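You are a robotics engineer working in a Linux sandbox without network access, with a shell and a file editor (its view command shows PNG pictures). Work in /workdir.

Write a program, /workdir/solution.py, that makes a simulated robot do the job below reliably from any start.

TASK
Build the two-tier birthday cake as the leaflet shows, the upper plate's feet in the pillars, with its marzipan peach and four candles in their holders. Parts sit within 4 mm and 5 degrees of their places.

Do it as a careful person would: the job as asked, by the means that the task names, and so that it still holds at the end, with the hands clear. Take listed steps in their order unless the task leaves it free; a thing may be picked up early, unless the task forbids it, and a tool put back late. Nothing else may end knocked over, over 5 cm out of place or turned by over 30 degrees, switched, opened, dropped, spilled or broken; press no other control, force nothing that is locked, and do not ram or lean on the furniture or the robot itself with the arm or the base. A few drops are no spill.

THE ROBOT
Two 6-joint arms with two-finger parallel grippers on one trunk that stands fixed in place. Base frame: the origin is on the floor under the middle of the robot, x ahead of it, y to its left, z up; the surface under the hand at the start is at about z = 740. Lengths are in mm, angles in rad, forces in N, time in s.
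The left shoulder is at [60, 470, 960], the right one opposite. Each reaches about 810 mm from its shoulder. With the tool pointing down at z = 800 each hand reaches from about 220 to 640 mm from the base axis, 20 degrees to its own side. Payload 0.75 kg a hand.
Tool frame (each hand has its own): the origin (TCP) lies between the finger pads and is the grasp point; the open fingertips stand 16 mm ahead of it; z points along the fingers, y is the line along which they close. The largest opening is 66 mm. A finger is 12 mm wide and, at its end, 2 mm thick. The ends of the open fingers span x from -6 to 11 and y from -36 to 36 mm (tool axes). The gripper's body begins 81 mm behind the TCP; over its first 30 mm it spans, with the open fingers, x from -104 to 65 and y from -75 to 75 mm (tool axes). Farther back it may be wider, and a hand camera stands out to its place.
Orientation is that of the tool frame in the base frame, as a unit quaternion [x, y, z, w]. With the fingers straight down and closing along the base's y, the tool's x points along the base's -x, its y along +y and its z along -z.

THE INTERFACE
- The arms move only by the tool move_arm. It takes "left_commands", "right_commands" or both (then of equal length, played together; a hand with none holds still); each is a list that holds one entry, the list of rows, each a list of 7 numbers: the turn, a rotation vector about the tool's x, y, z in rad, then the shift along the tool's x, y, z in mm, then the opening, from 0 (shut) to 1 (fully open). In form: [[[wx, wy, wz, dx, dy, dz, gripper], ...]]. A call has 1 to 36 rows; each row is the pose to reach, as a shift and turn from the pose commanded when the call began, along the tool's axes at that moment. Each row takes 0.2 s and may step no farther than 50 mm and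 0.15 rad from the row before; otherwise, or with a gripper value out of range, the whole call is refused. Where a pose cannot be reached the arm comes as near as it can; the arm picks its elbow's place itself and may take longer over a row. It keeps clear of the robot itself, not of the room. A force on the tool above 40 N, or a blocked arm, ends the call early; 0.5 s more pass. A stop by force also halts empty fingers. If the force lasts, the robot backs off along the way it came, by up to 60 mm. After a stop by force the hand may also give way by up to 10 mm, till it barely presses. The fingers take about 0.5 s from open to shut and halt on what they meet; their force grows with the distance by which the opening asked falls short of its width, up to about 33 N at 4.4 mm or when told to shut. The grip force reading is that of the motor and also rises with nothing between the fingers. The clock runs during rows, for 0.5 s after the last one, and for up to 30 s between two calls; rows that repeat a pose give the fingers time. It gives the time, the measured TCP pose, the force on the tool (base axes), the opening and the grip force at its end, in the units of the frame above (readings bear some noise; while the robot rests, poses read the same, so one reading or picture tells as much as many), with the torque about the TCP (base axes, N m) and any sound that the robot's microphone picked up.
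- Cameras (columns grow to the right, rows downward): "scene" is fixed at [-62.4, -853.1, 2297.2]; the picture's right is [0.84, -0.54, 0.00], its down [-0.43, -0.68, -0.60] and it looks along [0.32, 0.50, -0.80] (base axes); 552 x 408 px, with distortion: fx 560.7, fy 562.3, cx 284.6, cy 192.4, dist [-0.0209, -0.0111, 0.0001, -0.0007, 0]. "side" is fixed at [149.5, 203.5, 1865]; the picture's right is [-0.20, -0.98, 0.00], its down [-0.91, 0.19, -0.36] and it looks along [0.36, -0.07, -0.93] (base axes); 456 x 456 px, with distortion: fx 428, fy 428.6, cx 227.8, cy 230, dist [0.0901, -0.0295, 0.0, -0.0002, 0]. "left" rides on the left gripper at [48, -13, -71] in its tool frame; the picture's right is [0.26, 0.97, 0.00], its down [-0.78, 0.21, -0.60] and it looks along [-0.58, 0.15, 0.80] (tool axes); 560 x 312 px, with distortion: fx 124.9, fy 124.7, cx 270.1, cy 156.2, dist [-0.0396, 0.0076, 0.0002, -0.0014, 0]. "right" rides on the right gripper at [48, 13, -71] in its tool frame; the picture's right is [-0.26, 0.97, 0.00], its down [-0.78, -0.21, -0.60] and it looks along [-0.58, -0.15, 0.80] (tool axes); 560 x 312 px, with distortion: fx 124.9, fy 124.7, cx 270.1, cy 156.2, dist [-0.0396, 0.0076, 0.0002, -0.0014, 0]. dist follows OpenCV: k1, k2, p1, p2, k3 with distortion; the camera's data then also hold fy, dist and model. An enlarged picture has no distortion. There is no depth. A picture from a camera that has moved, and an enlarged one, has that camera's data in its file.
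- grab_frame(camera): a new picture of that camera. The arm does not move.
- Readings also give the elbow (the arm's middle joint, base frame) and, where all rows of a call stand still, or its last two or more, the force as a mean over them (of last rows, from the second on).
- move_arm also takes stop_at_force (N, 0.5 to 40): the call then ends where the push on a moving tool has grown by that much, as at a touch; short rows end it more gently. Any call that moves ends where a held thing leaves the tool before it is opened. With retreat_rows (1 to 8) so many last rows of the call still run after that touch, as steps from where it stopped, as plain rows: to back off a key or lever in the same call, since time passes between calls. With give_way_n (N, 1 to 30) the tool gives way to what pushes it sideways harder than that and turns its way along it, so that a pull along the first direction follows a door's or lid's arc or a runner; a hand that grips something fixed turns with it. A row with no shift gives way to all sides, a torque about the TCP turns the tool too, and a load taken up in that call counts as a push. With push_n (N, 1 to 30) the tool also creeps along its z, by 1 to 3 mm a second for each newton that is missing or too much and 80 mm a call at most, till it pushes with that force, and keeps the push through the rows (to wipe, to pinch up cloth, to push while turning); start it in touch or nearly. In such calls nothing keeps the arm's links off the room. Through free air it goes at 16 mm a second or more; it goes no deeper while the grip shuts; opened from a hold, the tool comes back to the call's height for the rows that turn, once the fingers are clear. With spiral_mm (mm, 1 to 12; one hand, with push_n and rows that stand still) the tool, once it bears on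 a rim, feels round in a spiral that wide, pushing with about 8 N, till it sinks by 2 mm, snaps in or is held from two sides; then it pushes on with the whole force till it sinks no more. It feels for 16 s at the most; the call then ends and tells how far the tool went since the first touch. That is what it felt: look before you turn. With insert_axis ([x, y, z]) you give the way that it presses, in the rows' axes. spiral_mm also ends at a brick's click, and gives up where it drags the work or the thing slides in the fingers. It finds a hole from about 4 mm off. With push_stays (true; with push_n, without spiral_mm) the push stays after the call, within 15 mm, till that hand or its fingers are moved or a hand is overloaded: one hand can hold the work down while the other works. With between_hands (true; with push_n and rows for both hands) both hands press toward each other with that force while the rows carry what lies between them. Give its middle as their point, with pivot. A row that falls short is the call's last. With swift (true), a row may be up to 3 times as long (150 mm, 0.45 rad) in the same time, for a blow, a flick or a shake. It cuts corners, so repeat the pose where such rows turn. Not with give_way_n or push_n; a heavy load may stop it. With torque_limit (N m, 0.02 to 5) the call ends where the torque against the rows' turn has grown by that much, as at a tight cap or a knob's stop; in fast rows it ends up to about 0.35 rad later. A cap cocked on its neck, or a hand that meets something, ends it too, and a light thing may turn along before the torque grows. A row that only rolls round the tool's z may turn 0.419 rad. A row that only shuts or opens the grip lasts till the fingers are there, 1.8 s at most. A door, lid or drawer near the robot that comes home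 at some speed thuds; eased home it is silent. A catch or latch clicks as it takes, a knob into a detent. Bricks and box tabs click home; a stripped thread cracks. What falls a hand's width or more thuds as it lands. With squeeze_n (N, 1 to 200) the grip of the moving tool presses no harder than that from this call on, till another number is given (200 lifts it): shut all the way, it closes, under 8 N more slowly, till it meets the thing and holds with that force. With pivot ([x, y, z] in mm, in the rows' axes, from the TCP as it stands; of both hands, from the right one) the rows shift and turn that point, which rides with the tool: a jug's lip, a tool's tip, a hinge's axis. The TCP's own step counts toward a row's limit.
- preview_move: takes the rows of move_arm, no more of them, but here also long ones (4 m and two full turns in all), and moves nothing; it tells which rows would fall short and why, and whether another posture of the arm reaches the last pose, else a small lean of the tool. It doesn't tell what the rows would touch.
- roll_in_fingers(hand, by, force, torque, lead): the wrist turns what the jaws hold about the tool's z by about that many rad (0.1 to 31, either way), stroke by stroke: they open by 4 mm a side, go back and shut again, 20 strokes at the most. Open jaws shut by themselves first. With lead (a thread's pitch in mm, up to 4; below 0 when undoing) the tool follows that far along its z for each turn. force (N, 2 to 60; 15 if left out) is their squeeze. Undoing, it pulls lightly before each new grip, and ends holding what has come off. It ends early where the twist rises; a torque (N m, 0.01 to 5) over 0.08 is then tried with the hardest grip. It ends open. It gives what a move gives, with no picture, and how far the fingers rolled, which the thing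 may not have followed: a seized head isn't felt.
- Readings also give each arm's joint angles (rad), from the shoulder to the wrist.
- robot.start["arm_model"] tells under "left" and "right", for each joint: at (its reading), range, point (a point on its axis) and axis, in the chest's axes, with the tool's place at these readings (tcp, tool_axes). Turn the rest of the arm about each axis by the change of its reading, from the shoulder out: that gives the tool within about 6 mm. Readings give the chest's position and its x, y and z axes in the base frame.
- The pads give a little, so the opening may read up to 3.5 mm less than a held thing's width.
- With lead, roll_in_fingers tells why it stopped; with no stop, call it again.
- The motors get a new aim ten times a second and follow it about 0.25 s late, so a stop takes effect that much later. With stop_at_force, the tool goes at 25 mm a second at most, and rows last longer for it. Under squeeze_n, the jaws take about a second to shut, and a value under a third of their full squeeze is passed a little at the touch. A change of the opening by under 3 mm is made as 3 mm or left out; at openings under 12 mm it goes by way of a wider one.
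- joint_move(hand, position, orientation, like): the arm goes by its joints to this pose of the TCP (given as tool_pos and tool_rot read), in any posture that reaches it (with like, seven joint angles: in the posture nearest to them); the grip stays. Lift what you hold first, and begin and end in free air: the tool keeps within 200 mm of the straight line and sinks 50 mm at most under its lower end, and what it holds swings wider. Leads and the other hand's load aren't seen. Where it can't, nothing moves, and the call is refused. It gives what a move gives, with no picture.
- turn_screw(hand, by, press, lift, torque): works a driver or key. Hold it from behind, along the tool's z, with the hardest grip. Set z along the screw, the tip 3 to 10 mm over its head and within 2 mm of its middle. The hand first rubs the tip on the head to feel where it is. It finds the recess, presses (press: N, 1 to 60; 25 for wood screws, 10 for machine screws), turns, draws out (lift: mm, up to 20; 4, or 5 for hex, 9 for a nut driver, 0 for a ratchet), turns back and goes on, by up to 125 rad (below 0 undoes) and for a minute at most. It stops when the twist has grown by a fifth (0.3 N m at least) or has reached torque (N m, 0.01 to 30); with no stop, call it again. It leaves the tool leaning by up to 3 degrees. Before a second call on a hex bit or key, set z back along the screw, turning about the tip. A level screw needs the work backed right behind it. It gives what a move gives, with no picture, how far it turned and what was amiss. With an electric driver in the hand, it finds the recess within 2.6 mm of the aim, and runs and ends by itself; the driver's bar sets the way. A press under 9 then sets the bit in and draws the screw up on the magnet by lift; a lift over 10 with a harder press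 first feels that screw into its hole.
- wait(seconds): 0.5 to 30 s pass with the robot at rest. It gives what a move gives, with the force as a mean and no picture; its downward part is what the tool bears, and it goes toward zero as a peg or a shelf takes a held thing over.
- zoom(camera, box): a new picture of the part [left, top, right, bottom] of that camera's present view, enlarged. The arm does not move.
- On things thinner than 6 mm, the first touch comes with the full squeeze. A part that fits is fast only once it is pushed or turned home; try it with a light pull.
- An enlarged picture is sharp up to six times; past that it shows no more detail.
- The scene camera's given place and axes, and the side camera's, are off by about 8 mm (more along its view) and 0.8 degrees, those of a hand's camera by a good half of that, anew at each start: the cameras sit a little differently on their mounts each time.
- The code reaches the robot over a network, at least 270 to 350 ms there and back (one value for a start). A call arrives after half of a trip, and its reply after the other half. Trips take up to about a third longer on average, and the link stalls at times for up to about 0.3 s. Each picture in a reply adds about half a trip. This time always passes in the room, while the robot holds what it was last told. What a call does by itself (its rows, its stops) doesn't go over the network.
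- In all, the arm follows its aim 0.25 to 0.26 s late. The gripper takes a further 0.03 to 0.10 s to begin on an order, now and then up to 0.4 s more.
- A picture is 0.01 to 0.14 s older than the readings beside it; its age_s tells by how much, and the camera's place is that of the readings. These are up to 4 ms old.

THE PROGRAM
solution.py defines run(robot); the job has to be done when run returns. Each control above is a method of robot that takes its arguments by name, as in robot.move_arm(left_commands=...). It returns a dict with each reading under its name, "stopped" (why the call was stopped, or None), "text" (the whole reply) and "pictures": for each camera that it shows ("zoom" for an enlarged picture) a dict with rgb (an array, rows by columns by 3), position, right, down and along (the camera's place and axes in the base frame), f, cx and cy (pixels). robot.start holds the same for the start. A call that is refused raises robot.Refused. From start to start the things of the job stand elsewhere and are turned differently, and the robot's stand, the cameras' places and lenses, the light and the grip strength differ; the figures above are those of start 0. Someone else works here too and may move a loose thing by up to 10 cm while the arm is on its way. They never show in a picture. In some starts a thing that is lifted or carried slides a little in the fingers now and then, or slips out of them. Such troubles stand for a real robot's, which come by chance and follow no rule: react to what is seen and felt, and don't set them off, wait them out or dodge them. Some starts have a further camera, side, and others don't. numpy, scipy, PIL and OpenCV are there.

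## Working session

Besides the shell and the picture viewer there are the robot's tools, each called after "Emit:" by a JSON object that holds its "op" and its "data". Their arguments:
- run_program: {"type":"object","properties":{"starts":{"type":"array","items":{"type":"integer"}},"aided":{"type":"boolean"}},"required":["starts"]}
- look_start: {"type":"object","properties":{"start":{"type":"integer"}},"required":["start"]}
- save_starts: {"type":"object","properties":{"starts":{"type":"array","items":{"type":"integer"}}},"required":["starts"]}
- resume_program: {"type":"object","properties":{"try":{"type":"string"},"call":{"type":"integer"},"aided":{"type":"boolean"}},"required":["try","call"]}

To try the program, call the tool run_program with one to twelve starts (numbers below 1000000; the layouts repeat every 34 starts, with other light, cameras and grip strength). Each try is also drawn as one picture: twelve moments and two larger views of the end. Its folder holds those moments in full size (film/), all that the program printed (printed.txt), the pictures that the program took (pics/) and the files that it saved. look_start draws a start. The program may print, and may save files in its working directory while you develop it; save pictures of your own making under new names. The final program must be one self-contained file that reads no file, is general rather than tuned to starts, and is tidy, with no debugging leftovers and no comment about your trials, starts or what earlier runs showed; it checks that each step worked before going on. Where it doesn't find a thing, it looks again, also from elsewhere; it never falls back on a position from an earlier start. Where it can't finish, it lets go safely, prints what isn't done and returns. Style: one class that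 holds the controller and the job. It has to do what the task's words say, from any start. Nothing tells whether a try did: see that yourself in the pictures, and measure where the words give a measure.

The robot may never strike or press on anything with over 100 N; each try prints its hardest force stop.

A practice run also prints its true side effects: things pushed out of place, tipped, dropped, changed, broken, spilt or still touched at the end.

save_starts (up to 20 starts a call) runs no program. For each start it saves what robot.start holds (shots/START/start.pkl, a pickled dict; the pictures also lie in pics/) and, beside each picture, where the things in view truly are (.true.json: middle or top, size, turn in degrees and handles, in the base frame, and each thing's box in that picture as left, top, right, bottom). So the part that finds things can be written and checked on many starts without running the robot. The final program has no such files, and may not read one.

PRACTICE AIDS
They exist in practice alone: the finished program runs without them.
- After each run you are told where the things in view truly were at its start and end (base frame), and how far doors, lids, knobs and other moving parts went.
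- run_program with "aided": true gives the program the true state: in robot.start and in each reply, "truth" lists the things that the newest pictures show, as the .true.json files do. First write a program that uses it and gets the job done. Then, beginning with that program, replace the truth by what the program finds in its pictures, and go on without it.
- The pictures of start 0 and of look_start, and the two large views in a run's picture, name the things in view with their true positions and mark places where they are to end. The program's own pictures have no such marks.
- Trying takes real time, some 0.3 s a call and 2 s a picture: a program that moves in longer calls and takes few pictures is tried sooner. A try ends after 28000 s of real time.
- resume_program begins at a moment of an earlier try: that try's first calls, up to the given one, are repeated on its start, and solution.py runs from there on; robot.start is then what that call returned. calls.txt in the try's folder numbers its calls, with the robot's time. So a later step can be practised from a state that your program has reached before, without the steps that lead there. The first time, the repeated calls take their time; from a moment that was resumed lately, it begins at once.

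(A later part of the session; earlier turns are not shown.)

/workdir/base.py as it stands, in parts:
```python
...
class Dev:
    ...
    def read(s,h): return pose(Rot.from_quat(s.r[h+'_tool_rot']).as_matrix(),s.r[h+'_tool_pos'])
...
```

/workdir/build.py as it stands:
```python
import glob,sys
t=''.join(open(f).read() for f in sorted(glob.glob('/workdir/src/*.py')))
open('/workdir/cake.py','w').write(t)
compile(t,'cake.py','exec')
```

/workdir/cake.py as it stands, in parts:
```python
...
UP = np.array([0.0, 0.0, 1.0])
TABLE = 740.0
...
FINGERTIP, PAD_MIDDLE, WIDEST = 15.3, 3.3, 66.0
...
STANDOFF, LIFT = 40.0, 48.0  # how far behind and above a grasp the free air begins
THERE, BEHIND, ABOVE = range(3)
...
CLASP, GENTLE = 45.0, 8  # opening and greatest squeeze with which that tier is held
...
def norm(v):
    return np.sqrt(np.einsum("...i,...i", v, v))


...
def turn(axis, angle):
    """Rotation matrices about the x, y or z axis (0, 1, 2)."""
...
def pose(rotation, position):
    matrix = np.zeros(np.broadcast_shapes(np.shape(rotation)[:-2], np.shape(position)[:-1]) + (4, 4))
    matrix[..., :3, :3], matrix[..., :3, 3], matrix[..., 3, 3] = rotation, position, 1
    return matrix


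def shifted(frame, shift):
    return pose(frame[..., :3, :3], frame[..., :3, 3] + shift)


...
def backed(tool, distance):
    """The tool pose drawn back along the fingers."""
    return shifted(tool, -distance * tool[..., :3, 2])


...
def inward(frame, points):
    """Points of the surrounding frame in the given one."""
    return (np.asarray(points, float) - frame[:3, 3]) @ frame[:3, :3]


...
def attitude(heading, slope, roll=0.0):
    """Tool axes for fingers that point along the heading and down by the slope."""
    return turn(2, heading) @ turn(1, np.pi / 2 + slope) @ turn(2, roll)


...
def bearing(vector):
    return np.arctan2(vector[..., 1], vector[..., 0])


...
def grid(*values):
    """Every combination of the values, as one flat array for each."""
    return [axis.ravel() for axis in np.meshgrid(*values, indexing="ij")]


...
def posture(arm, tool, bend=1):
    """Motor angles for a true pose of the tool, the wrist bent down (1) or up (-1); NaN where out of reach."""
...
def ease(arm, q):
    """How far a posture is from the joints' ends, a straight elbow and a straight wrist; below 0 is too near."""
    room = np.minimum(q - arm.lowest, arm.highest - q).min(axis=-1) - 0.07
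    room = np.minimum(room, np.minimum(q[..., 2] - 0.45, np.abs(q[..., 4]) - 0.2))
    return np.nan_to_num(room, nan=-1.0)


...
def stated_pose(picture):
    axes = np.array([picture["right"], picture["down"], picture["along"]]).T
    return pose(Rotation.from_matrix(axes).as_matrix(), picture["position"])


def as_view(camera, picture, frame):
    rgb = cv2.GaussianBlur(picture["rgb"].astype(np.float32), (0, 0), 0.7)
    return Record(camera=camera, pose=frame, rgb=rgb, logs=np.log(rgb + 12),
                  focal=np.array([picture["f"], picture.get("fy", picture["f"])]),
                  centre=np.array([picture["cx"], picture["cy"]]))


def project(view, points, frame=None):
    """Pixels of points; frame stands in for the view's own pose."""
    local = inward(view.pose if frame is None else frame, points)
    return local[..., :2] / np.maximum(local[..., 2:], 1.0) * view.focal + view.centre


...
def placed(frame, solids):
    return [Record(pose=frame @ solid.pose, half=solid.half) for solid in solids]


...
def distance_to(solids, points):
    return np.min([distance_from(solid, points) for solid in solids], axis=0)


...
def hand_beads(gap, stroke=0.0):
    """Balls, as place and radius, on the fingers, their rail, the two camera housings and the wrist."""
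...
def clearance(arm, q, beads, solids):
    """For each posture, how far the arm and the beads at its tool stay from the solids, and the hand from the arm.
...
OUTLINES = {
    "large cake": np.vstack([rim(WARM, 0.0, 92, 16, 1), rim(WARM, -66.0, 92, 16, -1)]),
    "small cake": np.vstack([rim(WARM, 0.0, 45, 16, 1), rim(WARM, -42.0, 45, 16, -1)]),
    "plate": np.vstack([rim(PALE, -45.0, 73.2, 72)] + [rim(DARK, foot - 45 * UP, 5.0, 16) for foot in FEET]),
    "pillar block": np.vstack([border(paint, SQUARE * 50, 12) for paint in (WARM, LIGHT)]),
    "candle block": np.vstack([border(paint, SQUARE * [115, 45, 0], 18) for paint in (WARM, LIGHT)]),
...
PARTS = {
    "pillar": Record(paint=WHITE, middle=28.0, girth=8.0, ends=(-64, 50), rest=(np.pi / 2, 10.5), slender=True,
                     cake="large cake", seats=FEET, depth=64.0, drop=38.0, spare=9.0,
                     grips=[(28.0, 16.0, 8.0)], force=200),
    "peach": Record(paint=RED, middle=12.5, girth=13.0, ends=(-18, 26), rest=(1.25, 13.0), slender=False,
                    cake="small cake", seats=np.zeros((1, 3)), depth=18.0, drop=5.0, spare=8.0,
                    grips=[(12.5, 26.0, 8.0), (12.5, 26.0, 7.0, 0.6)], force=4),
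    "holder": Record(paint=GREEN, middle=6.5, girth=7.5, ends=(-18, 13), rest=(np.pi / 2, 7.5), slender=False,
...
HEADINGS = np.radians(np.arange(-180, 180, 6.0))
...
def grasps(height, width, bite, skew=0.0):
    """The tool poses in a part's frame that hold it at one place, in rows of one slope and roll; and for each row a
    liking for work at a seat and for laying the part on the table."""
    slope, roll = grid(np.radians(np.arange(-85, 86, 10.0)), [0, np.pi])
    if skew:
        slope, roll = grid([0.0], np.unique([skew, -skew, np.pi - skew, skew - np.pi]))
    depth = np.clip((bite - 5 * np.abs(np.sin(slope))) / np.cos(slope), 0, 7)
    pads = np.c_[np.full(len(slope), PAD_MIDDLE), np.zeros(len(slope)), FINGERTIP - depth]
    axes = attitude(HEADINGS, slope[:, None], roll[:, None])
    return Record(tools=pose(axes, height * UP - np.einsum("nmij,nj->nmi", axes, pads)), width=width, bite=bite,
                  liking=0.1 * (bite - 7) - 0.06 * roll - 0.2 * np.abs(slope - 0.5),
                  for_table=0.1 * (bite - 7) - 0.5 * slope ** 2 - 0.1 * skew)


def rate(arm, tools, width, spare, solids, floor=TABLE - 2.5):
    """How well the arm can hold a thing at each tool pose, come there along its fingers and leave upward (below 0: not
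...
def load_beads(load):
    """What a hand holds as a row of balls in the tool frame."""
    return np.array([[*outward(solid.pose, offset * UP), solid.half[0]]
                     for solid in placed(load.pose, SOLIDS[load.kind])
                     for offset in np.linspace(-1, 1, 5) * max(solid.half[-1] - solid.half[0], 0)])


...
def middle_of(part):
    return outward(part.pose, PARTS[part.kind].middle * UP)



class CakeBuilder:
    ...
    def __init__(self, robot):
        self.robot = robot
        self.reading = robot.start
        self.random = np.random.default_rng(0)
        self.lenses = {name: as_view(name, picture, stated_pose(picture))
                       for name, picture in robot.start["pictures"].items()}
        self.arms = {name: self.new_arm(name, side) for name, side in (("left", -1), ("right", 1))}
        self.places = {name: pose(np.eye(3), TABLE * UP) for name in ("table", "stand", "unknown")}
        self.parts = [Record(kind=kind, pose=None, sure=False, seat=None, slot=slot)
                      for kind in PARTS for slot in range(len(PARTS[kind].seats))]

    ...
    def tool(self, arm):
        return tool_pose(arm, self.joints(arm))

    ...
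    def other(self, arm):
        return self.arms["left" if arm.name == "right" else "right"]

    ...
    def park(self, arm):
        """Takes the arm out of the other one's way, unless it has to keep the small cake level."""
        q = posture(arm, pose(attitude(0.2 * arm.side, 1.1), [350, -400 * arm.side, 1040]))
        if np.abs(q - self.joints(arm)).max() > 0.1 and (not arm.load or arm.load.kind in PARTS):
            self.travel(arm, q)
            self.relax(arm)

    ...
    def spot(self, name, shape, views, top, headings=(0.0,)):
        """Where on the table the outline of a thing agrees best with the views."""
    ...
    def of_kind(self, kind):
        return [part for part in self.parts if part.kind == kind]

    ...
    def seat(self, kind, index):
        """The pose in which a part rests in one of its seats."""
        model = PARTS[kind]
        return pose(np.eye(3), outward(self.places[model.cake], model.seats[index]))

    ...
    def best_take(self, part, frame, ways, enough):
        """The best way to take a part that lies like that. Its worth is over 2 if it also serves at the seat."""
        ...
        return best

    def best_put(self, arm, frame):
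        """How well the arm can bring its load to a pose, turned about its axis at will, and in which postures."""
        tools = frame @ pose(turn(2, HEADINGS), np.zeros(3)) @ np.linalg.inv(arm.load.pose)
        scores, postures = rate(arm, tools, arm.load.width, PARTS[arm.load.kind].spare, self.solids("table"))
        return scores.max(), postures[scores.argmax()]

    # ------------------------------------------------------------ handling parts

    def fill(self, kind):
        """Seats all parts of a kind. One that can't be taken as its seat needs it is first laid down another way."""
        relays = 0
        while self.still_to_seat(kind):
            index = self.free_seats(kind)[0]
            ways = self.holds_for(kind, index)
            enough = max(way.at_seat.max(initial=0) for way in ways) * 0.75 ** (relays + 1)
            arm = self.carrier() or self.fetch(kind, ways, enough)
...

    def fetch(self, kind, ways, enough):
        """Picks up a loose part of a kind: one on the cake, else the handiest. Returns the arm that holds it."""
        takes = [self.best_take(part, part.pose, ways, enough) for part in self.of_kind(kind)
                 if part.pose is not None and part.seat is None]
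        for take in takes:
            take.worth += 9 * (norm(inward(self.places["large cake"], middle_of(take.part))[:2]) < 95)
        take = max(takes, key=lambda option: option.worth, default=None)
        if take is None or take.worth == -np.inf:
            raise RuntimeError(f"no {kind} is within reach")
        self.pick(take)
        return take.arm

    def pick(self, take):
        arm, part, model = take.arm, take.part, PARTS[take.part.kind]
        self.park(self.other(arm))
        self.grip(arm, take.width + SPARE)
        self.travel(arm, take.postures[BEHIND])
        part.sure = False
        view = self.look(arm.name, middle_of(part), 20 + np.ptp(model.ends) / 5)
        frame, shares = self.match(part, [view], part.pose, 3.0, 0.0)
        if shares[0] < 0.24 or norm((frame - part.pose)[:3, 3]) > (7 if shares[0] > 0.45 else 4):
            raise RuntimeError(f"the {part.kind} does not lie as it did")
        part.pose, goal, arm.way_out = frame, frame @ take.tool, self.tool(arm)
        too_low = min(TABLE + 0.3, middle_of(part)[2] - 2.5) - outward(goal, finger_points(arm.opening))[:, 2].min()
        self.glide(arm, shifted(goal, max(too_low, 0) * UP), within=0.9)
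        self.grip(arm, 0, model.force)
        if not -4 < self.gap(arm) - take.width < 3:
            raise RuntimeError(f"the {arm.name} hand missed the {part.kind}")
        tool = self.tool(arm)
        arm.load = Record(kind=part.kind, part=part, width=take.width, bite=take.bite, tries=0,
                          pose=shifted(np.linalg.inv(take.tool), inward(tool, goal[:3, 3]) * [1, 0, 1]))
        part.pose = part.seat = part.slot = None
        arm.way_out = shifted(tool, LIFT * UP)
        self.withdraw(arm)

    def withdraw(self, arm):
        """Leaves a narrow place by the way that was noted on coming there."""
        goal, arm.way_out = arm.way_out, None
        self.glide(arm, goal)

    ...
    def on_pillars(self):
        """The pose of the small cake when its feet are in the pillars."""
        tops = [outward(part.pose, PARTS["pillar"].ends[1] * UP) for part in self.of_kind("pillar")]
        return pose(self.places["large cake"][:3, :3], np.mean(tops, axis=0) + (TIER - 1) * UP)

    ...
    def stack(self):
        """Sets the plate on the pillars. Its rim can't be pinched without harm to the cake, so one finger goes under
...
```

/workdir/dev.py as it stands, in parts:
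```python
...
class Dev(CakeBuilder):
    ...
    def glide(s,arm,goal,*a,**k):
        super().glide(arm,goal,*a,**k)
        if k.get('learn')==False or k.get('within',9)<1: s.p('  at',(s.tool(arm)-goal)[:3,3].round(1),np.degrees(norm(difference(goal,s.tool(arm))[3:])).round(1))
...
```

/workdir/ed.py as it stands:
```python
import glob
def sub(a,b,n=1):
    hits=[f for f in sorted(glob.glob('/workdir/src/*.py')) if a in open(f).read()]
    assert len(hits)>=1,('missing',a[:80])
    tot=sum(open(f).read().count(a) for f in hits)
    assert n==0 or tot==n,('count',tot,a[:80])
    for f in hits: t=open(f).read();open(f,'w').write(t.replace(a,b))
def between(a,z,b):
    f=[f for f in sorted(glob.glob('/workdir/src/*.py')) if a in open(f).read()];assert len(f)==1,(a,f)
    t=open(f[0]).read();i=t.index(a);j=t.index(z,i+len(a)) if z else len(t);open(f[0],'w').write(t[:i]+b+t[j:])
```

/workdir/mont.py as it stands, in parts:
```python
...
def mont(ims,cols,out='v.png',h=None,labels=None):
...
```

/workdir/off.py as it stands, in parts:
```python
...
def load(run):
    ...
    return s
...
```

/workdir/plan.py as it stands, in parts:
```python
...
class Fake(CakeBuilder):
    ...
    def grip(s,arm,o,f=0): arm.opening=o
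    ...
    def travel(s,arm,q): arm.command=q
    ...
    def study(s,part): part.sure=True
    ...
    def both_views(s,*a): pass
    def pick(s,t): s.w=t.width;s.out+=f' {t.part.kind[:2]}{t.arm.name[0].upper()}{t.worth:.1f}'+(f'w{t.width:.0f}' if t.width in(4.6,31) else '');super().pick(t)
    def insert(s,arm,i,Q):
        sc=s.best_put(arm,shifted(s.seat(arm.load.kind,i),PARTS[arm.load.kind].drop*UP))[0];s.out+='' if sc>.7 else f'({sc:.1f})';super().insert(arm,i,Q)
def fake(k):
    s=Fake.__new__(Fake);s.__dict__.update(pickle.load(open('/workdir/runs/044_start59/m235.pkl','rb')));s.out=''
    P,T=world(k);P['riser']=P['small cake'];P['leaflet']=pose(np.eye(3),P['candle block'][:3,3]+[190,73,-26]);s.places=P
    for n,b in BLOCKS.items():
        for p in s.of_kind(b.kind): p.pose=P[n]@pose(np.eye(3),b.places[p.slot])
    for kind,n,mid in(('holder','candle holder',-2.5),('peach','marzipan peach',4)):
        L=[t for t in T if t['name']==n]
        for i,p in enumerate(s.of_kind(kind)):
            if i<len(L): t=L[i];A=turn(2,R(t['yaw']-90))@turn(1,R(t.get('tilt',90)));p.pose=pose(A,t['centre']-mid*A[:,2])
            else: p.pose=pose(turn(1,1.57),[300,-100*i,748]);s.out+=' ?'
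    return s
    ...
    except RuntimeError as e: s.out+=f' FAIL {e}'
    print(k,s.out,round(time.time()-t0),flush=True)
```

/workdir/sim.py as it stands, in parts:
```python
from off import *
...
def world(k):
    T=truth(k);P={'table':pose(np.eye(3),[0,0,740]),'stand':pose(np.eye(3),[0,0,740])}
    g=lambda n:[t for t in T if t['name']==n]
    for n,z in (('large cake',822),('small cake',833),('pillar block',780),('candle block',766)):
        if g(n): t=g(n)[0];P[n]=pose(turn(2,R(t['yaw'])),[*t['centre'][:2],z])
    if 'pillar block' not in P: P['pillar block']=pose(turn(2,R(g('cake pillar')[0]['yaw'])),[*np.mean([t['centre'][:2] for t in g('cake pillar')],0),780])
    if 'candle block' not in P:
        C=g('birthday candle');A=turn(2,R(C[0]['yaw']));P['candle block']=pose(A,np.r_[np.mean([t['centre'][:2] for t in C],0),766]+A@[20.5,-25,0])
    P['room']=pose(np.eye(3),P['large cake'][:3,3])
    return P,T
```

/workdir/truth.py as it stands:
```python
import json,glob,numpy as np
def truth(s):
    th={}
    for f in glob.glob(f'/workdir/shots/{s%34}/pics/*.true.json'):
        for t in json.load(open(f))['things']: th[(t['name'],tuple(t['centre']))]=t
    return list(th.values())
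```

```bash
cd /workdir && sleep 30; cat p1.txt; pkill -f plan.py; python3 - <<'E'
from truth import *
for k in range(34):
    n=[t['name'] for t in truth(k)]
    m=[x for x in ('large cake','small cake','birthday candle','cake pillar') if x not in n]
    if m: print(k,m)
E
sed -i "s/^    P\['room'\]/    P.setdefault('large cake',pose(turn(2,R(-90)),[579,30,822]));P.setdefault('small cake',pose(np.eye(3),[580,450,833]))\n    P['room']/" sim.py; export OMP_NUM_THREADS=1 OPENBLAS_NUM_THREADS=1; timeout 520 python3 plan.py $(seq 0 16) > p1.txt 2>&1 & timeout 520 python3 plan.py 25 26 $(seq 17 24) $(seq 27 33) > p2.txt 2>&1; wait; cat p1.txt p2.txt | sed 's/piL4\.[3-6] //g'
```

```text
25  piL4.5 piL4.6 piL4.6 piL4.6 peR0.9 peR4.6 hoL3.5(0.2) hoR4.4 hoR0.7w31 hoL4.2 FAIL no holder is within reach 11
0  piL4.6 piL4.6 piL4.6 piL4.6 peR4.5 hoR0.9 hoL3.7(0.4) hoR4.4 hoR0.9 hoL4.3 hoR0.7 hoL4.2 caR4.2 caR4.5 caR3.9 caR4.5 22
1  piL4.6 piL4.6 piL4.6 piL4.6 peR3.7 hoR3.6(0.5) hoR4.1 hoR0.5w31 hoL4.2 hoR3.4 caR4.5 caR4.5 caR4.5 caR4.5 20
Traceback (most recent call last):
  File "/workdir/plan.py", line 32, in <module>
    s=fake(k);t0=time.time()
  File "/workdir/plan.py", line 21, in fake
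    P,T=world(k);P['riser']=P['small cake'];P['leaflet']=pose(np.eye(3),P['candle block'][:3,3]+[190,73,-26]);s.places=P
        ~~~~~^^^
  File "/workdir/sim.py", line 11, in world
    P['room']=pose(np.eye(3),P['large cake'][:3,3])
                             ~^^^^^^^^^^^^^^
KeyError: 'large cake'
2 ['large cake']
10 ['large cake']
11 ['large cake']
16 ['large cake']
18 ['large cake']
23 ['large cake']
26 ['large cake']
29 ['large cake']
31 ['large cake']
32 ['large cake']
0  peR4.5 hoR0.9 hoL3.7(0.4) hoR4.4 hoR0.9 hoL4.3 hoR0.7 hoL4.2 caR4.2 caR4.5 caR3.9 caR4.5 22
1  peR3.7 hoR3.6(0.5) hoR4.1 hoR0.5w31 hoL4.2 hoR3.4 caR4.5 caR4.5 caR4.5 caR4.5 19
2  peR4.6 hoR0.9 hoL3.5(0.4) hoR4.4 hoR0.6w5 hoL4.4 FAIL no holder is within reach 13
3  peR0.2 peR4.6 hoR3.6(0.6) hoR4.4 hoL3.7 hoR4.2 caR4.5 caR4.5 caR4.5 caR4.5 18
4  peR4.6 hoR0.9 hoL3.9 hoR4.4 hoR0.3w5 hoL4.4 hoR0.2w31 hoR4.2 caR4.5 caR4.5 caR4.4 caR4.5 25
5  peL4.6 hoL3.8 hoR4.1 hoR0.9 hoL4.1 hoL0.7 hoL4.2 caL4.4 caL4.3 caR0.9 caL4.1 caR3.3 25
6  peR4.0 hoR0.9 hoL3.5(0.4) hoR4.4 hoR0.7 hoL4.4 hoR3.8 caR4.5 caR4.5 caR4.4 caR4.5 22
7  peR4.6 hoL3.1(0.4) hoR4.4 hoR0.9 hoL4.1 hoR3.9 caR4.5 caR4.5 caR4.4 caR4.4 18
8  peR3.7 hoL3.8 hoR4.3 hoL4.2 hoR3.5 caL4.3 caR4.5 caR3.3 caR4.5 19
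9  peR4.6 hoL3.9 hoR4.2 hoR0.3 hoL4.3 hoR3.7 caR4.5 caR4.5 caR4.4 caR4.5 20
10  FAIL no peach is within reach 4
11  peR4.6 hoR0.9 hoL3.5(0.4) hoR4.4 hoR0.9 hoL4.4 hoR0.7 hoR4.2 caR4.5 caR4.5 caR4.4 caR4.5 26
12  peR0.9 peL4.6 hoL4.1 hoL4.3 hoL4.3 hoR-0.3 hoL4.2 caL4.4 caL4.3 caR1.0 caL4.1 caR3.3 24
13  peR4.6 hoR0.9 hoL3.5(0.4) hoR4.4 hoR0.9 hoL4.4 hoR0.5 hoL4.2 caR4.5 caR4.5 caR4.4 caR4.5 22
14  peR4.6 hoL3.3(0.3) hoR4.3 hoR0.9 hoL4.1 hoR3.3 caR4.5 caR4.5 caR4.4 caR4.5 17
15  peR4.5 hoL3.7(0.5) hoR4.4 hoR0.9 hoL4.3 hoR3.9 caR4.2 caR4.5 caR3.8 caR4.4 17
16  peR4.6 hoL3.6(0.4) hoR4.4 hoR0.9 hoL4.1 FAIL no holder is within reach 9
25  peR0.9 peR4.6 hoL3.5(0.2) hoR4.4 hoR0.7w31 hoL4.2 FAIL no holder is within reach 11
26  peR4.6 hoR0.9 hoL3.5(0.4) hoR4.1 hoR0.7 hoL4.4 hoR-0.1w31 hoR4.2 caR4.5 caR4.5 caR4.4 caR4.5 23
17  peR4.6 hoR0.9 hoL3.9 hoR4.3 hoR0.7 hoL4.4 hoR-0.2w5 hoL4.2 caR4.5 caR4.5 caR4.4 caR4.5 25
18  peR3.5 hoR0.9 hoL3.5(0.4) hoR4.4 hoR-0.1w5 hoL4.4 hoR-0.2w5 hoL4.4 caR4.5 caR4.5 caR4.4 caR4.5 22
19  peR3.7 hoL3.7(0.6) hoR4.0 hoR0.7 hoL4.3 hoR0.3 hoL4.3 caR4.2 caR4.5 caR3.9 caR4.5 19
20  peR0.8 peL4.6 hoR0.9 hoL4.0 hoR4.2 hoR0.8 hoL4.2 hoR0.7(0.5) caR4.5 caR4.5 caR4.4 caR4.5 23
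21  peR0.9 peL4.6 hoR0.9 hoL4.0 hoR4.3 hoR0.7 hoL4.2 hoR0.6 hoL4.4 caR4.5 caR4.5 caR4.4 caR4.5 26
22  peR-0.0 peL4.6 hoR0.9 hoL3.8 hoR4.3 hoL3.4 hoR4.1 caR4.5 caR4.5 caR4.4 caR4.5 21
23  peR1.0 peL4.6 hoL3.6(0.3) hoR4.4 hoR0.8 hoL4.4 hoR4.3 caR4.5 caR4.5 caR4.4 caR4.5 19
24  peR4.6 hoR3.6(0.6) hoR4.4 hoR0.9 hoL4.3 hoR3.7 caR4.5 caR4.5 caR4.5 caR4.5 21
27  peR4.5 hoR3.6(0.5) hoR4.3 hoR0.9 hoL4.2 hoR4.1 caR4.5 caR4.5 caR4.5 caR4.5 25
28  peR4.5 hoR0.9 hoL3.5(0.4) hoR4.4 hoR0.7 hoL4.4 hoR0.4w5 hoL4.4 caR4.5 caR4.5 caR4.4 caR4.5 24
29  peR4.6 hoL3.2(0.3) hoR4.4 hoR0.9 hoL4.1 hoR3.4 caR4.5 caR4.5 caR4.4 caR4.5 18
30  FAIL no peach is within reach 4
31  FAIL no peach is within reach 3
32  peR4.3 hoL3.6(0.3) hoR4.4 hoR0.9 hoL4.3 hoR3.9 caR4.5 caR4.5 caR4.4 caR4.5 18
33  peR4.6 hoR3.6(0.6) hoR4.4 hoR0.8 hoL4.2 hoR3.3 caR4.5 caR4.5 caR4.5 caR4.5 18
```

```bash
cd /workdir && for r in runs/04[1-4]_*; do echo -n "${r#runs/} "; grep -h "calibrated" $r/log.txt | sed 's/.*\[array(//; s/), array.*//' | tr '\n' ' '; grep -h surveyed $r/log.txt | sed "s/.*candle block//"; done; for k in 2 10 16 30 31; do grep -A9 "^== $k " summ.txt | awk 'NR>1 && /^==/ {exit} {print}' | grep "holder\|marzipan\|candle\|small" | sed "s/\[.*\]//; s/^ */$k /" | cut -c1-130; done
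```

```text
041_start35 [525.98,  34.08] ': [483.3, -247.1], 'leaflet': [699.6, -162.6]}
041_start38 [533.19,  73.09] ': [456.6, -186.7], 'leaflet': [710.9, -151.1]}
041_start44 [529.33,  81.3 ] ': [458.8, -210.5], 'leaflet': [673.1, -172.9]}
041_start52 [584.64,  25.7 ] ': [525.7, -273.6], 'leaflet': [741.5, -181.1]}
042_start35 [525.12,  34.63] ': [482.6, -245.9], 'leaflet': [699.7, -161.5]}
042_start38 [534.79,  74.76] ': [458.1, -186.5], 'leaflet': [712.7, -150.2]}
043_start54 [538.33,  79.51] ': [492.9, -201.2], 'leaflet': [702.2, -197.4]}
043_start58 [527.18,  29.73] ': [478.3, -250.9], 'leaflet': [713.0, -164.5]}
043_start62 [580.39,  34.55] ': [549.5, -279.3], 'leaflet': [760.2, -236.8]}
043_start63 [531.71,  76.  ] ': [496.7, -249.0], 'leaflet': [676.3, -180.1]}
044_start43 [530.77,  79.84] ': [493.5, -222.8], 'leaflet': [680.5, -144.5]}
044_start47 [579.84,  26.63] ': [540.7, -228.0], 'leaflet': [728.4, -206.4]}
044_start49 [579.72,  85.92] ': [604.3, -183.4], 'leaflet': [717.5, -145.5]}
044_start55 [531.14,  73.04] ': [479.0, -203.7], 'leaflet': [689.1, -155.0]}
044_start59 [581.71,  28.5 ] ': [536.1, -252.1], 'leaflet': [730.5, -176.9]}
044_start60 [576.3 ,  35.62] ': [516.4, -212.7], 'leaflet': [704.2, -141.6]}
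2 birthday candle  383,-165,776 y-77 t0 | 394,-209,776 y-77 t0 | 404,-253,776 y-77 t0 | 414,-297,776 y-77 t0
2 candle block  379,-256,753 y-77 t0
2 candle holder  346,-391,748 y-38 t90 | 584,-203,748 y17 t90 | 559,-368,748 y78 t90 | 515,-431,748 y157 t90
2 marzipan peach  482,-502,749 y24 t71
2 small cake  485,409,804 y-117 t0
10 birthday candle  475,-122,776 y-85 t0 | 479,-167,776 y-85 t0 | 482,-212,776 y-85 t0 | 486,-257,776 y-85 t0
10 candle holder  576,-192,748 y-8 t90 | 369,-63,748 y54 t90 | 624,-59,748 y-95 t90 | 365,60,748 y160 t90
10 marzipan peach  655,-159,761 y167 t158
10 small cake  515,447,804 y-58 t0
16 birthday candle  519,-110,776 y-71 t0 | 534,-152,776 y-71 t0 | 549,-195,776 y-71 t0 | 563,-237,776 y-71 t0
16 candle block  524,-201,753 y-71 t0
16 candle holder  527,-360,748 y-78 t90 | 396,-292,748 y102 t90 | 535,-63,748 y-91 t90 | 382,-3,748 y146 t90
16 marzipan peach  437,-65,749 y-171 t71
16 small cake  511,448,804 y-56 t0
30 birthday candle  525,-153,776 y-89 t0 | 526,-198,776 y-89 t0 | 527,-243,776 y-89 t0 | 528,-288,776 y-89 t0
30 candle holder  467,-424,748 y-29 t90 | 501,-393,748 y-16 t90 | 398,-336,748 y-70 t90 | 438,-329,747 y-87 t90
30 marzipan peach  623,-55,749 y88 t71
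30 small cake  617,359,804 y-92 t0
31 birthday candle  495,-81,776 y-98 t0 | 489,-126,776 y-98 t0 | 483,-170,776 y-98 t0 | 477,-215,776 y-98 t0
31 candle holder  597,-32,748 y-94 t90 | 392,125,748 y-17 t90 | 562,-38,748 y-17 t90 | 417,-45,748 y-152 t90
31 marzipan peach  661,-175,761 y-3 t180
31 small cake  581,515,804 y-94 t0
```

```bash
cd /workdir && sed -i "s/\[579,30,822\]/[529,80,822] if k!=26 else [579,30,822]/" sim.py && sed -i "s/P\['candle block'\]\[:3,3\]+\[190,73,-26\]/[max(P['candle block'][0,3]+190,P['large cake'][0,3]+145),-170,740]/" plan.py && cat > t1.py <<'E'
from plan import *
def rooms(s,p):
    out=[]
    floor=min(TABLE-2.5,middle_of(p)[2]-4.5)
    named=[(n,placed(f,SOLIDS[n])) for n,f in s.places.items() if n!='table']+[(o.kind,placed(o.pose,SOLIDS[o.kind])) for o in s.parts if o is not p and o.pose is not None]
    for arm in s.arms.values():
      for g in PARTS[p.kind].grips:
        w=grasps(*g);T=(p.pose@w.tools).reshape(-1,4,4);hand=hand_beads(w.width+SPARE,SPARE)
        T=T[(T[:,2,:3]@hand[:,:3].T).min(-1)+T[:,2,3]>floor]
        st=np.stack([T,backed(T,STANDOFF),shifted(T,LIFT*UP)],1)
        q=np.concatenate([posture(arm,st,b) for b in(1,-1)]);T=np.concatenate([T,T])
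        ok=np.minimum(ease(arm,q).min(-1),.8-np.ptp(q,axis=1).max(-1))>0;q=q[ok];T=T[ok]
        if not len(q): continue
        r=np.array([[clearance(arm,q[:,k],hand,so) for k in range(3)] for n,so in named]);i=r.min((0,1)).argmax();j=np.unravel_index(r[:,:,i].argmin(),r.shape[:2])
        out.append((r[:,:,i].min(),f'{arm.name[0]} w{g[1]:.0f} {r[:,:,i].min():.1f} {named[j[0]][0]}/{j[1]} s{np.degrees(np.arcsin(-T[i,2,2])):.0f}'))
    return [o[1] for o in sorted(out,reverse=True)[:3]],max(o[0] for o in out)
for k in map(int,sys.argv[1:]):
    s=fake(k);P=s.of_kind('peach')+s.of_kind('holder');A=[rooms(s,p) for p in P]
    for i,p in enumerate(s.of_kind('pillar')): p.pose=s.seat('pillar',i);p.seat=i
    s.places['small cake']=s.on_pillars()
    for p,a in zip(P,A):
        b=rooms(s,p)
        if b[1]<3: print(k,p.kind,fmt(p.pose,PARTS[p.kind].middle),'\n   early',a[0],'\n   late ',b[0] if b[0]!=a[0] else 'same')
E
export OMP_NUM_THREADS=1 OPENBLAS_NUM_THREADS=1; python3 t1.py $(seq 0 16) > p1.txt 2>&1 & python3 t1.py $(seq 17 33) > p2.txt 2>&1; wait; cat p1.txt p2.txt | tr -d "'"
```

```text
1 holder [544.3, -134.4, 748.0] t90.0@-22 
   early [r w31 1.7 candle block/0 s90, r w15 -0.0 holder/0 s67, r w15 -1.5 candle block/0 s67] 
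   late  [r w31 0.1 candle block/0 s84, r w15 -0.0 holder/0 s67, r w15 -1.5 candle block/0 s67]
3 peach [414.7, -228.3, 751.8] t71.0@107 
   early [r w26 0.4 candle block/0 s71, r w26 -2.8 holder/0 s44] 
   late  same
12 holder [591.1, -55.8, 748.0] t90.0@-131 
   early [r w15 -1.8 candle/0 s64, r w15 -4.1 candle/0 s62, r w5 -4.4 candle/0 s55] 
   late  same
16 holder [526.0, -62.8, 748.0] t90.0@179 
   early [r w5 -1.8 candle block/0 s75, r w15 -2.6 candle block/0 s45, r w31 -3.1 candle/0 s72] 
   late  [r w5 -2.5 candle block/0 s64, r w15 -2.6 candle block/0 s45, r w31 -3.1 candle/0 s72]
17 holder [551.6, -87.1, 748.0] t90.0@80 
   early [r w5 1.6 candle block/0 s62, r w15 -1.6 candle block/0 s53, r w15 -2.1 candle block/0 s53] 
   late  same
18 peach [706.5, -223.0, 752.6] t93.0@152 
   early [r w26 -0.5 leaflet/0 s46] 
   late  same
18 holder [467.5, -226.3, 748.0] t90.0@-113 
   early [r w5 1.2 candle block/0 s37, r w15 0.2 candle block/0 s40, r w15 -1.8 candle block/0 s42] 
   late  same
18 holder [676.6, -138.0, 748.0] t90.0@86 
   early [r w5 1.6 candle/0 s56] 
   late  same
22 peach [527.2, -259.4, 751.8] t71.0@136 
   early [r w26 -1.8 candle block/0 s68, r w26 -8.1 candle block/0 s63] 
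   late  same
25 holder [547.8, -124.3, 748.0] t90.0@11 
   early [r w5 -0.8 candle block/0 s37, r w31 -4.0 candle block/0 s90, r w15 -5.2 candle block/0 s48] 
   late  [r w5 -3.5 candle block/0 s52, r w31 -5.0 candle block/0 s84, r w15 -6.1 small cake/0 s48]
26 holder [571.2, -292.0, 748.0] t90.0@-89 
   early [r w31 1.2 candle block/0 s78, r w5 -3.5 candle block/0 s60, r w15 -7.2 candle block/0 s67] 
   late  same
29 holder [456.5, -371.9, 747.0] t90.0@-161 
   early [r w5 0.4 candle block/0 s37, r w15 -0.1 candle block/0 s33, r w15 -2.2 candle block/0 s34] 
   late  same
30 peach [631.0, -55.3, 751.8] t71.0@-2 
   early [r w26 -29.7 large cake/0 s52] 
   late  same
31 holder [588.0, -31.4, 748.0] t90.0@176 
   early [r w5 3.0 candle/0 s46, r w15 -5.2 large cake/0 s60, r w15 -9.1 large cake/1 s53] 
   late  same
```

```bash
cd /workdir && cat > t2.py <<'E'
from plan import *
import json
ims=[];lab=[]
for k,pt in ((30,[625,-55,750]),(16,[530,-63,750]),(12,[591,-56,750])):
    print(k,[(t['name'],t['centre'],t['size']) for t in truth(k) if t['name'] not in('birthday candle','cake pillar','candle holder','peach wedge','small cake','marzipan peach')])
    st=pickle.load(open(f'shots/{k}/start.pkl','rb'))
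    for c in ('scene','right'):
        p=st['pictures'][c];v=as_view(c,p,stated_pose(p));u=project(v,np.array(pt,float)).astype(int);r=55
        im=np.pad(p['rgb'][:,:,::-1],((r,r),(r,r),(0,0)));u=u.clip(0,np.array(p['rgb'].shape[1::-1])-1)
        ims.append(cv2.resize(im[u[1]:u[1]+2*r,u[0]:u[0]+2*r],None,fx=3,fy=3,interpolation=cv2.INTER_CUBIC));lab.append(f'{k} {c}')
mont(ims[::2]+ims[1::2],3,h=330,labels=lab[::2]+lab[1::2])
E
python3 t2.py
```

```text
30 [('pillar block', [448.0, 234.0, 760.0], [100.0, 100.0, 40.0]), ('large cake', [529.0, 30.0, 781.0], [230.0, 230.0, 82.0])]
16 [('pillar block', [389.0, 277.0, 760.0], [100.0, 100.0, 40.0]), ('candle block', [524.0, -201.0, 753.0], [230.0, 90.0, 26.0])]
12 [('pillar block', [444.0, 367.0, 760.0], [100.0, 100.0, 40.0]), ('large cake', [529.0, 180.0, 781.0], [230.0, 230.0, 82.0])]
```

View /workdir/v.png

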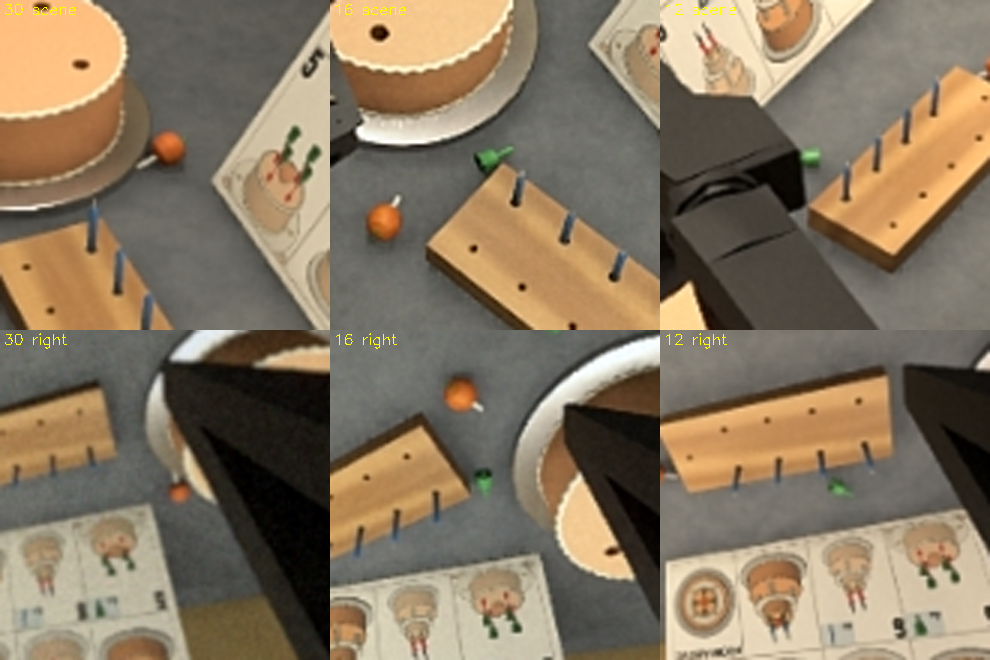

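```bash
cd /workdir && cat > e1.py <<'E'
from ed import *
between('    def fetch(','    def pick(','''    def fetch(self, kind, ways, enough):
        """Picks up a loose part of a kind: one on the cake, else the handiest. Returns the arm that holds it."""
        def urgency(take):
            return take.worth + 9 * (norm(inward(self.places["large cake"], middle_of(take.part))[:2]) < 95)

        for _ in range(5):
            take = max((self.best_take(part, part.pose, ways, enough) for part in self.of_kind(kind)
                        if part.pose is not None and part.seat is None), key=urgency, default=None)
            if take is None:
                raise RuntimeError(f"a {kind} is missing")
            if take.worth > -np.inf and take.part.misses < 2:
                self.pick(take)
                return take.arm
            self.shove(take.part)
        raise RuntimeError(f"no {kind} is within reach")

    def shove(self, part):
        """Pushes a part that can't be taken where it lies into the open, with the shut fingertips."""
        part.misses = 0
        push = max((self.best_push(arm, part) for arm in self.arms.values()), key=lambda option: option.worth)
        if push.worth == -np.inf:
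            raise RuntimeError(f"no hand can get at the {part.kind}")
        arm = push.arm
        self.park(self.other(arm))
        self.grip(arm, 0, GENTLE)
        self.travel(arm, push.behind)
        arm.way_out, part.sure = self.tool(arm), False
        self.glide(arm, push.start, within=1.2)
        self.glide(arm, push.end, stride=6)
        part.pose, arm.way_out = shifted(part.pose, push.shift), shifted(push.end, LIFT * UP)
        self.withdraw(arm)
        self.grip(arm, WIDEST)
        self.study(part)

''')
sub('''    # ------------------------------------------------------------ handling parts
''','''    def best_push(self, arm, part):
        """Of many straight pushes, the one that has most room and leaves the part most in the open."""
        count, draw, girth = 20000, self.random.uniform, PARTS[part.kind].girth
        solids, beads, middle = self.solids("table", part), load_beads(part), middle_of(part)
        ways, lengths = turn(2, draw(-np.pi, np.pi, count))[..., 0], draw(20, 75, (count, 1))
        trails = beads[:, :3] + np.linspace(0, lengths * ways, 7)[:, :, None]
        room = (distance_to(solids, trails) - beads[:, 3]).min(axis=2)
        axes = attitude(bearing(middle - arm.shoulder) + draw(-2, 2, count), draw(0.5, 1.57, count), draw(0, 6.3, count))
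        tools = pose(axes, middle + girth * draw(-0.4, 0.3, (count, 1)) * UP - axes @ [PAD_MIDDLE, 0, FINGERTIP])
        starts, ends = shifted(tools, -(girth + draw(3, 22, (count, 1))) * ways), shifted(tools, (lengths - girth) * ways)
        free = np.argsort(room[0].clip(max=0) - 1 > room.min(axis=0))[:5000]
        scores, postures = zip(*(rate(arm, stage[free], 0, 0, near, TABLE - 1) for stage, near in (
            (starts, self.solids("table")), ((starts + ends) / 2, solids), (ends, solids))))
        openness = distance_to(solids, middle + (lengths * ways)[free] + 15 * UP).clip(0, 45)
        worth = np.min(scores, axis=0) + openness / 25 + 0.4 * np.abs(np.sum(axes[..., 1] * ways, axis=1))[free]
        worth[(np.min(scores, axis=0) < 0) | (np.ptp(postures, axis=0).max(axis=(1, 2)) > 0.9)] = -np.inf
        best = free[worth.argmax()]
        return Record(worth=worth.max(), arm=arm, start=starts[best], end=ends[best], shift=lengths[best] * ways[best],
                      behind=postures[0][worth.argmax(), BEHIND])

    # ------------------------------------------------------------ handling parts
''')
sub("seat=None, slot=slot)","seat=None, slot=slot, misses=0)")
sub('''        too_low = min(''','''        part.misses += 1
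        too_low = min(''')
sub("        part.pose = part.seat = part.slot = None\n","        part.pose, part.seat, part.slot, part.misses = None, None, None, 0\n")
E
python3 e1.py && python3 build.py && python3 - <<'E'
t=open('plan.py').read()
t=t.replace("s.out=''\n","s.out=''\n    for p in s.parts: p.misses=0\n",1)
t=t.replace(";s.places=P\n",""";s.places=P
    pc=pickle.load(open(f'/workdir/shots/{k}/start.pkl','rb'))['pictures']['scene'];v=as_view('scene',pc,stated_pose(pc))
    F=s.spot('leaflet',OUTLINES['leaflet'],[v],TABLE,[0.0]);s.leaf=F[:3,3].round()
    if norm(F[:3,3]-P['leaflet'][:3,3])<150: P['leaflet']=pose(np.eye(3),F[:3,3])
""")
t=t.replace("    def insert(s","""    def best_push(s,arm,p):
        r=super().best_push(arm,p)
        if r.worth>-9: s.out+=f' PUSH{arm.name[0]}{r.worth:.1f}{r.shift[:2].round()}'
        return r
    def insert(s""")
t=t.replace("print(k,s.out","print(k,s.leaf[:2],s.out").replace("s.w if","getattr(s,'w',0) if")
open('plan.py','w').write(t)
t=open('dev.py').read()
t=t.replace("    def insert(s","""    def best_push(s,arm,p):
        r=super().best_push(arm,p);s.p('PUSH',arm.name,p.kind,middle_of(p),round(r.worth,2),r.shift,r.start[:3,3],r.start[:3,2]);return r
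    def insert(s""")
open('dev.py','w').write(t)
E
export OMP_NUM_THREADS=1 OPENBLAS_NUM_THREADS=1; timeout 520 python3 plan.py 25 16 2 10 12 > p1.txt 2>&1 & timeout 520 python3 plan.py 30 31 22 26 18 > p2.txt 2>&1; wait; cat p1.txt p2.txt | sed 's/piL4\.[3-6] //g; s/ caR4\.[345]//g'
```

```text
25 [ 722. -157.]  peR0.9 peR4.6 hoL3.5(0.2) hoR4.4 hoR0.7w31 hoL4.2 PUSHr1.1[-73.   7.] hoR3.4 30
16 [ 672. -208.]  peR4.6 hoR0.9 hoL4.0 hoR4.4 hoL4.2 PUSHr1.8[-73.   7.] hoR4.4 29
2 [ 704. -171.]  peR4.6 hoR0.9 hoL3.9 hoR4.4 hoR0.9 hoL4.4 hoR4.3 23
10 [ 693. -152.]  peR0.6 peL4.6 hoL3.7 hoR4.3 hoR0.9 hoL4.4 hoR3.9 21
12 [ 698. -105.]  peR0.9 peL4.6 hoL4.1 hoL4.3 hoL4.3 hoR-0.3 hoL4.2 caL4.4 caL4.3 caR1.0 caL4.1 caR3.3 21
30 [ 651. -293.]  FAIL no hand can get at the peach 13
31 [ 685. -110.]  peR0.8 peL4.6 hoL3.9 hoR4.3 hoR0.2 hoL4.2 hoR-0.0w5 hoR4.2 23
22 [ 712. -228.]  peR-0.0 peL4.6 hoR0.9 hoL3.8 hoR4.3 hoL3.4 hoR4.1 20
26 [ 721. -147.]  peR4.6 hoR0.9 hoL3.5(0.4) hoR4.1 hoR0.7 hoL4.4 hoR-0.1w31 hoR4.2 22
18 [ 735. -156.]  peR4.1 hoR0.9 hoL3.9 hoR4.4 hoR-0.1w5 hoL4.4 hoR-0.2w5 hoL4.2 25
```

```bash
cd /workdir && cat > t2.py <<'E'
from plan import *
s=fake(30);p=s.of_kind('peach')[0];arm=s.arms['right']
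st=pickle.load(open('shots/30/start.pkl','rb'))['pictures']
V=[as_view(c,st[c],stated_pose(st[c])) for c in st if c in('scene','side')]
F=s.spot('leaflet',OUTLINES['leaflet'],V,TABLE,np.linspace(-.6,.6,13));print(F[:3,3],bearing(F[:3,0]));s.places['leaflet']=F
mont([draw(v,OUTLINES['leaflet'],F) for v in V],2,h=408)
for late in (0,1):
    if late:
        for i,o in enumerate(s.of_kind('pillar')): o.pose=s.seat('pillar',i);o.seat=i
        s.places['small cake']=s.on_pillars()
    r=s.best_push(arm,p);print(late,r.worth,r.shift)
    named=[(n,placed(f,SOLIDS[n])) for n,f in s.places.items() if n!='table']+[(o.kind,placed(o.pose,SOLIDS[o.kind])) for o in s.parts if o is not p and o.pose is not None]
    for arm2 in s.arms.values():
      d=s.random.uniform;A=attitude(d(-3.2,3.2,20000),d(.2,1.57,20000),d(0,6.3,20000));T=pose(A,middle_of(p)-A@[PAD_MIDDLE,0,FINGERTIP])
      stg=np.stack([T,backed(T,STANDOFF),shifted(T,LIFT*UP)],1)
      q=np.concatenate([posture(arm2,stg,b) for b in(1,-1)]);T=np.concatenate([T,T]);ok=ease(arm2,q).min(-1)>0;q=q[ok];T=T[ok]
      for w in (0,35):
        r=np.array([[clearance(arm2,q[:,k],hand_beads(w),so) for k in range(3)] for n,so in named]);m=r.min((0,1))
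        for i in np.argsort(-m)[:2]:
            j=np.unravel_index(r[:,:,i].argmin(),r.shape[:2]);print(' ',arm2.name,w,ok.sum(),(m>-2).sum(),round(m[i],1),named[j[0]][0],j[1],'z',T[i,:3,2],'x',T[i,:3,0],'y.axis',round(T[i,:3,1]@p.pose[:3,2],2))
E
python3 t2.py
```

```text
[ 652.77 -291.56  740.  ] 0.009491838733027993
0 -inf [-30.03 -23.43   0.  ]
  right 0 1875 62 7.5 candle 1 z [ 0.34  0.66 -0.67] x [-0.42 -0.53 -0.74] y.axis -0.78
  right 0 1875 62 7.5 candle 1 z [ 0.34  0.66 -0.67] x [-0.42 -0.53 -0.74] y.axis -0.78
  right 35 1875 31 5.2 large cake 0 z [ 0.35  0.6  -0.72] x [-0.93  0.3  -0.2 ] y.axis 0.28
  right 35 1875 31 5.2 large cake 0 z [ 0.35  0.6  -0.72] x [-0.93  0.3  -0.2 ] y.axis 0.28
1 -inf [ -3.37 -47.84   0.  ]
  right 0 1848 41 5.2 small cake 0 z [ 0.43  0.51 -0.75] x [-0.89  0.1  -0.44] y.axis -0.01
  right 0 1848 41 5.2 small cake 0 z [ 0.43  0.51 -0.75] x [-0.89  0.1  -0.44] y.axis -0.01
  right 35 1848 21 1.4 candle 1 z [ 0.41  0.6  -0.68] x [-0.91  0.32 -0.27] y.axis 0.25
  right 35 1848 21 1.3 large cake 0 z [ 0.38  0.6  -0.7 ] x [-0.92  0.22 -0.32] y.axis 0.15
```

View /workdir/v.png

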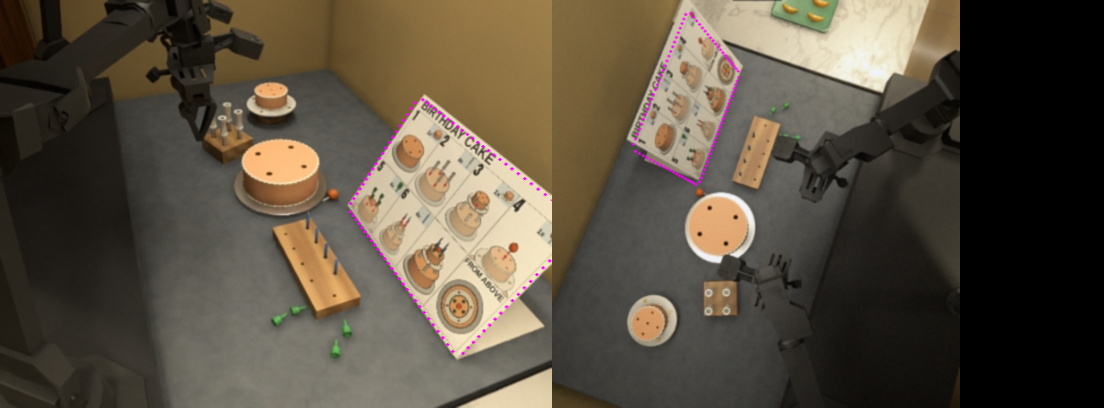

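```bash
cd /workdir && cat > e1.py <<'E'
from ed import *
sub('''    slope, roll = grid(np.radians(np.arange(-85, 86, 10.0)), [0, np.pi])
    if skew:
        slope, roll = grid([0.0], np.unique([skew, -skew, np.pi - skew, skew - np.pi]))
''','''    slopes = np.radians(np.arange(-85, 86, 10.0)) if skew < 1.5 else 0.0
    slope, roll, lean = grid(slopes, [0, np.pi], np.unique([-skew, skew]))
''')
sub('''    axes = attitude(HEADINGS, slope[:, None], roll[:, None])
''','''    axes = turn(2, HEADINGS) @ (turn(0, lean) @ attitude(0.0, slope, roll))[:, None]
''')
sub("- 0.2 * np.abs(slope - 0.5),","- 0.2 * np.abs(slope - 0.5) - 0.3 * skew,")
sub('grips=[(12.5, 26.0, 8.0), (12.5, 26.0, 7.0, 0.6)]','grips=[(12.5, 26.0, 8.0), (12.5, 26.0, 5.5, 0.2), (12.5, 26.0, 6.5, 0.5)]')
E
python3 e1.py && python3 build.py && sed -i "s/if b\[1\]<3/if b[1]<6/" t1.py && python3 t1.py 30 22 3| tr -d "'"; python3 plan.py 30
```

```text
30 peach [631.0, -55.3, 751.8] t71.0@-2 
   early [r w26 -8.1 large cake/0 s45, r w26 -12.3 large cake/0 s43, r w26 -29.7 large cake/0 s52] 
   late  same
22 peach [527.2, -259.4, 751.8] t71.0@136 
   early [r w26 0.5 candle block/0 s68, r w26 -2.4 candle block/0 s54, r w26 -8.1 candle block/0 s63] 
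   late  same
3 peach [414.7, -228.3, 751.8] t71.0@107 
   early [r w26 4.1 candle block/0 s56, r w26 0.0 holder/0 s46, r w26 -2.8 holder/0 s44] 
   late  same
30 [ 651. -293.]  piL4.6 piL4.6 piL4.6 piL4.6 FAIL no hand can get at the peach 12
```

```bash
cd /workdir && cat > t2.py <<'E'
import sys;sys.argv=sys.argv[:1]
from t1 import *
for k,kind,j in((30,'peach',0),(25,'holder',None),(16,'holder',None),(12,'holder',None)):
    s=fake(k);P=s.of_kind(kind);p=min(P,key=lambda p:norm(middle_of(p)[:2]-{30:[631,-55],25:[548,-124],16:[526,-63],12:[591,-56]}[k]))
    for i,o in enumerate(s.of_kind('pillar')): o.pose=s.seat('pillar',i);o.seat=i
    s.places['small cake']=s.on_pillars()
    for c in [None]+sorted(s.of_kind('candle'),key=lambda c:norm(middle_of(c)-middle_of(p)))[:3]:
        if c: c.pose=None
        r=s.best_push(s.arms['right'],p);print(k,rooms(s,p)[0][:2],round(r.worth,1),r.shift[:2])
E
python3 t2.py | tr -d "'"
```

```text
30 [r w26 -8.1 large cake/0 s45, r w26 -12.3 large cake/0 s43] -inf [ 12.52 -53.12]
30 [r w26 -3.5 candle/0 s32, r w26 -12.3 large cake/0 s43] -inf [  5.5  -20.86]
30 [r w26 -2.8 large cake/0 s32, r w26 -12.3 large cake/0 s43] 1.3 [17.55 16.67]
30 [r w26 -2.8 large cake/0 s32, r w26 -12.3 large cake/0 s43] -inf [ -2.22 -61.69]
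25 [r w5 -3.5 candle block/0 s52, r w31 -5.0 candle block/0 s84] 1.1 [50.76 -4.45]
25 [r w5 -3.5 candle block/0 s52, r w31 -5.0 candle block/0 s84] 1.0 [-43.19   7.2 ]
25 [r w5 -3.5 candle block/0 s52, r w31 -5.0 candle block/0 s84] 1.5 [62.09  1.53]
25 [r w5 -3.5 candle block/0 s52, r w31 -5.0 candle block/0 s84] 1.5 [59.62 -1.37]
16 [r w5 -2.5 candle block/0 s64, r w15 -2.6 candle block/0 s45] 2.1 [ 51.67 -16.64]
16 [r w5 -2.5 candle block/0 s64, r w15 -2.6 candle block/0 s45] 2.3 [ 55.03 -10.24]
16 [r w31 1.0 candle block/0 s72, r w5 -2.5 candle block/0 s64] 2.3 [ 63.68 -28.29]
16 [r w31 1.0 candle block/0 s72, r w5 -2.5 candle block/0 s64] 2.3 [ 50.75 -21.18]
12 [r w15 -1.8 candle/0 s64, r w15 -4.1 candle/0 s62] -inf [ 0.08 23.04]
12 [r w15 -0.7 candle/0 s65, r w15 -3.2 candle block/0 s62] 2.2 [  1.29 -24.69]
12 [r w15 -0.7 candle/0 s65, r w15 -3.2 candle block/0 s62] 2.3 [ 19.65 -15.91]
12 [r w5 5.8 candle/1 s55, r w15 4.2 candle block/0 s64] 2.7 [  3.57 -23.91]
```

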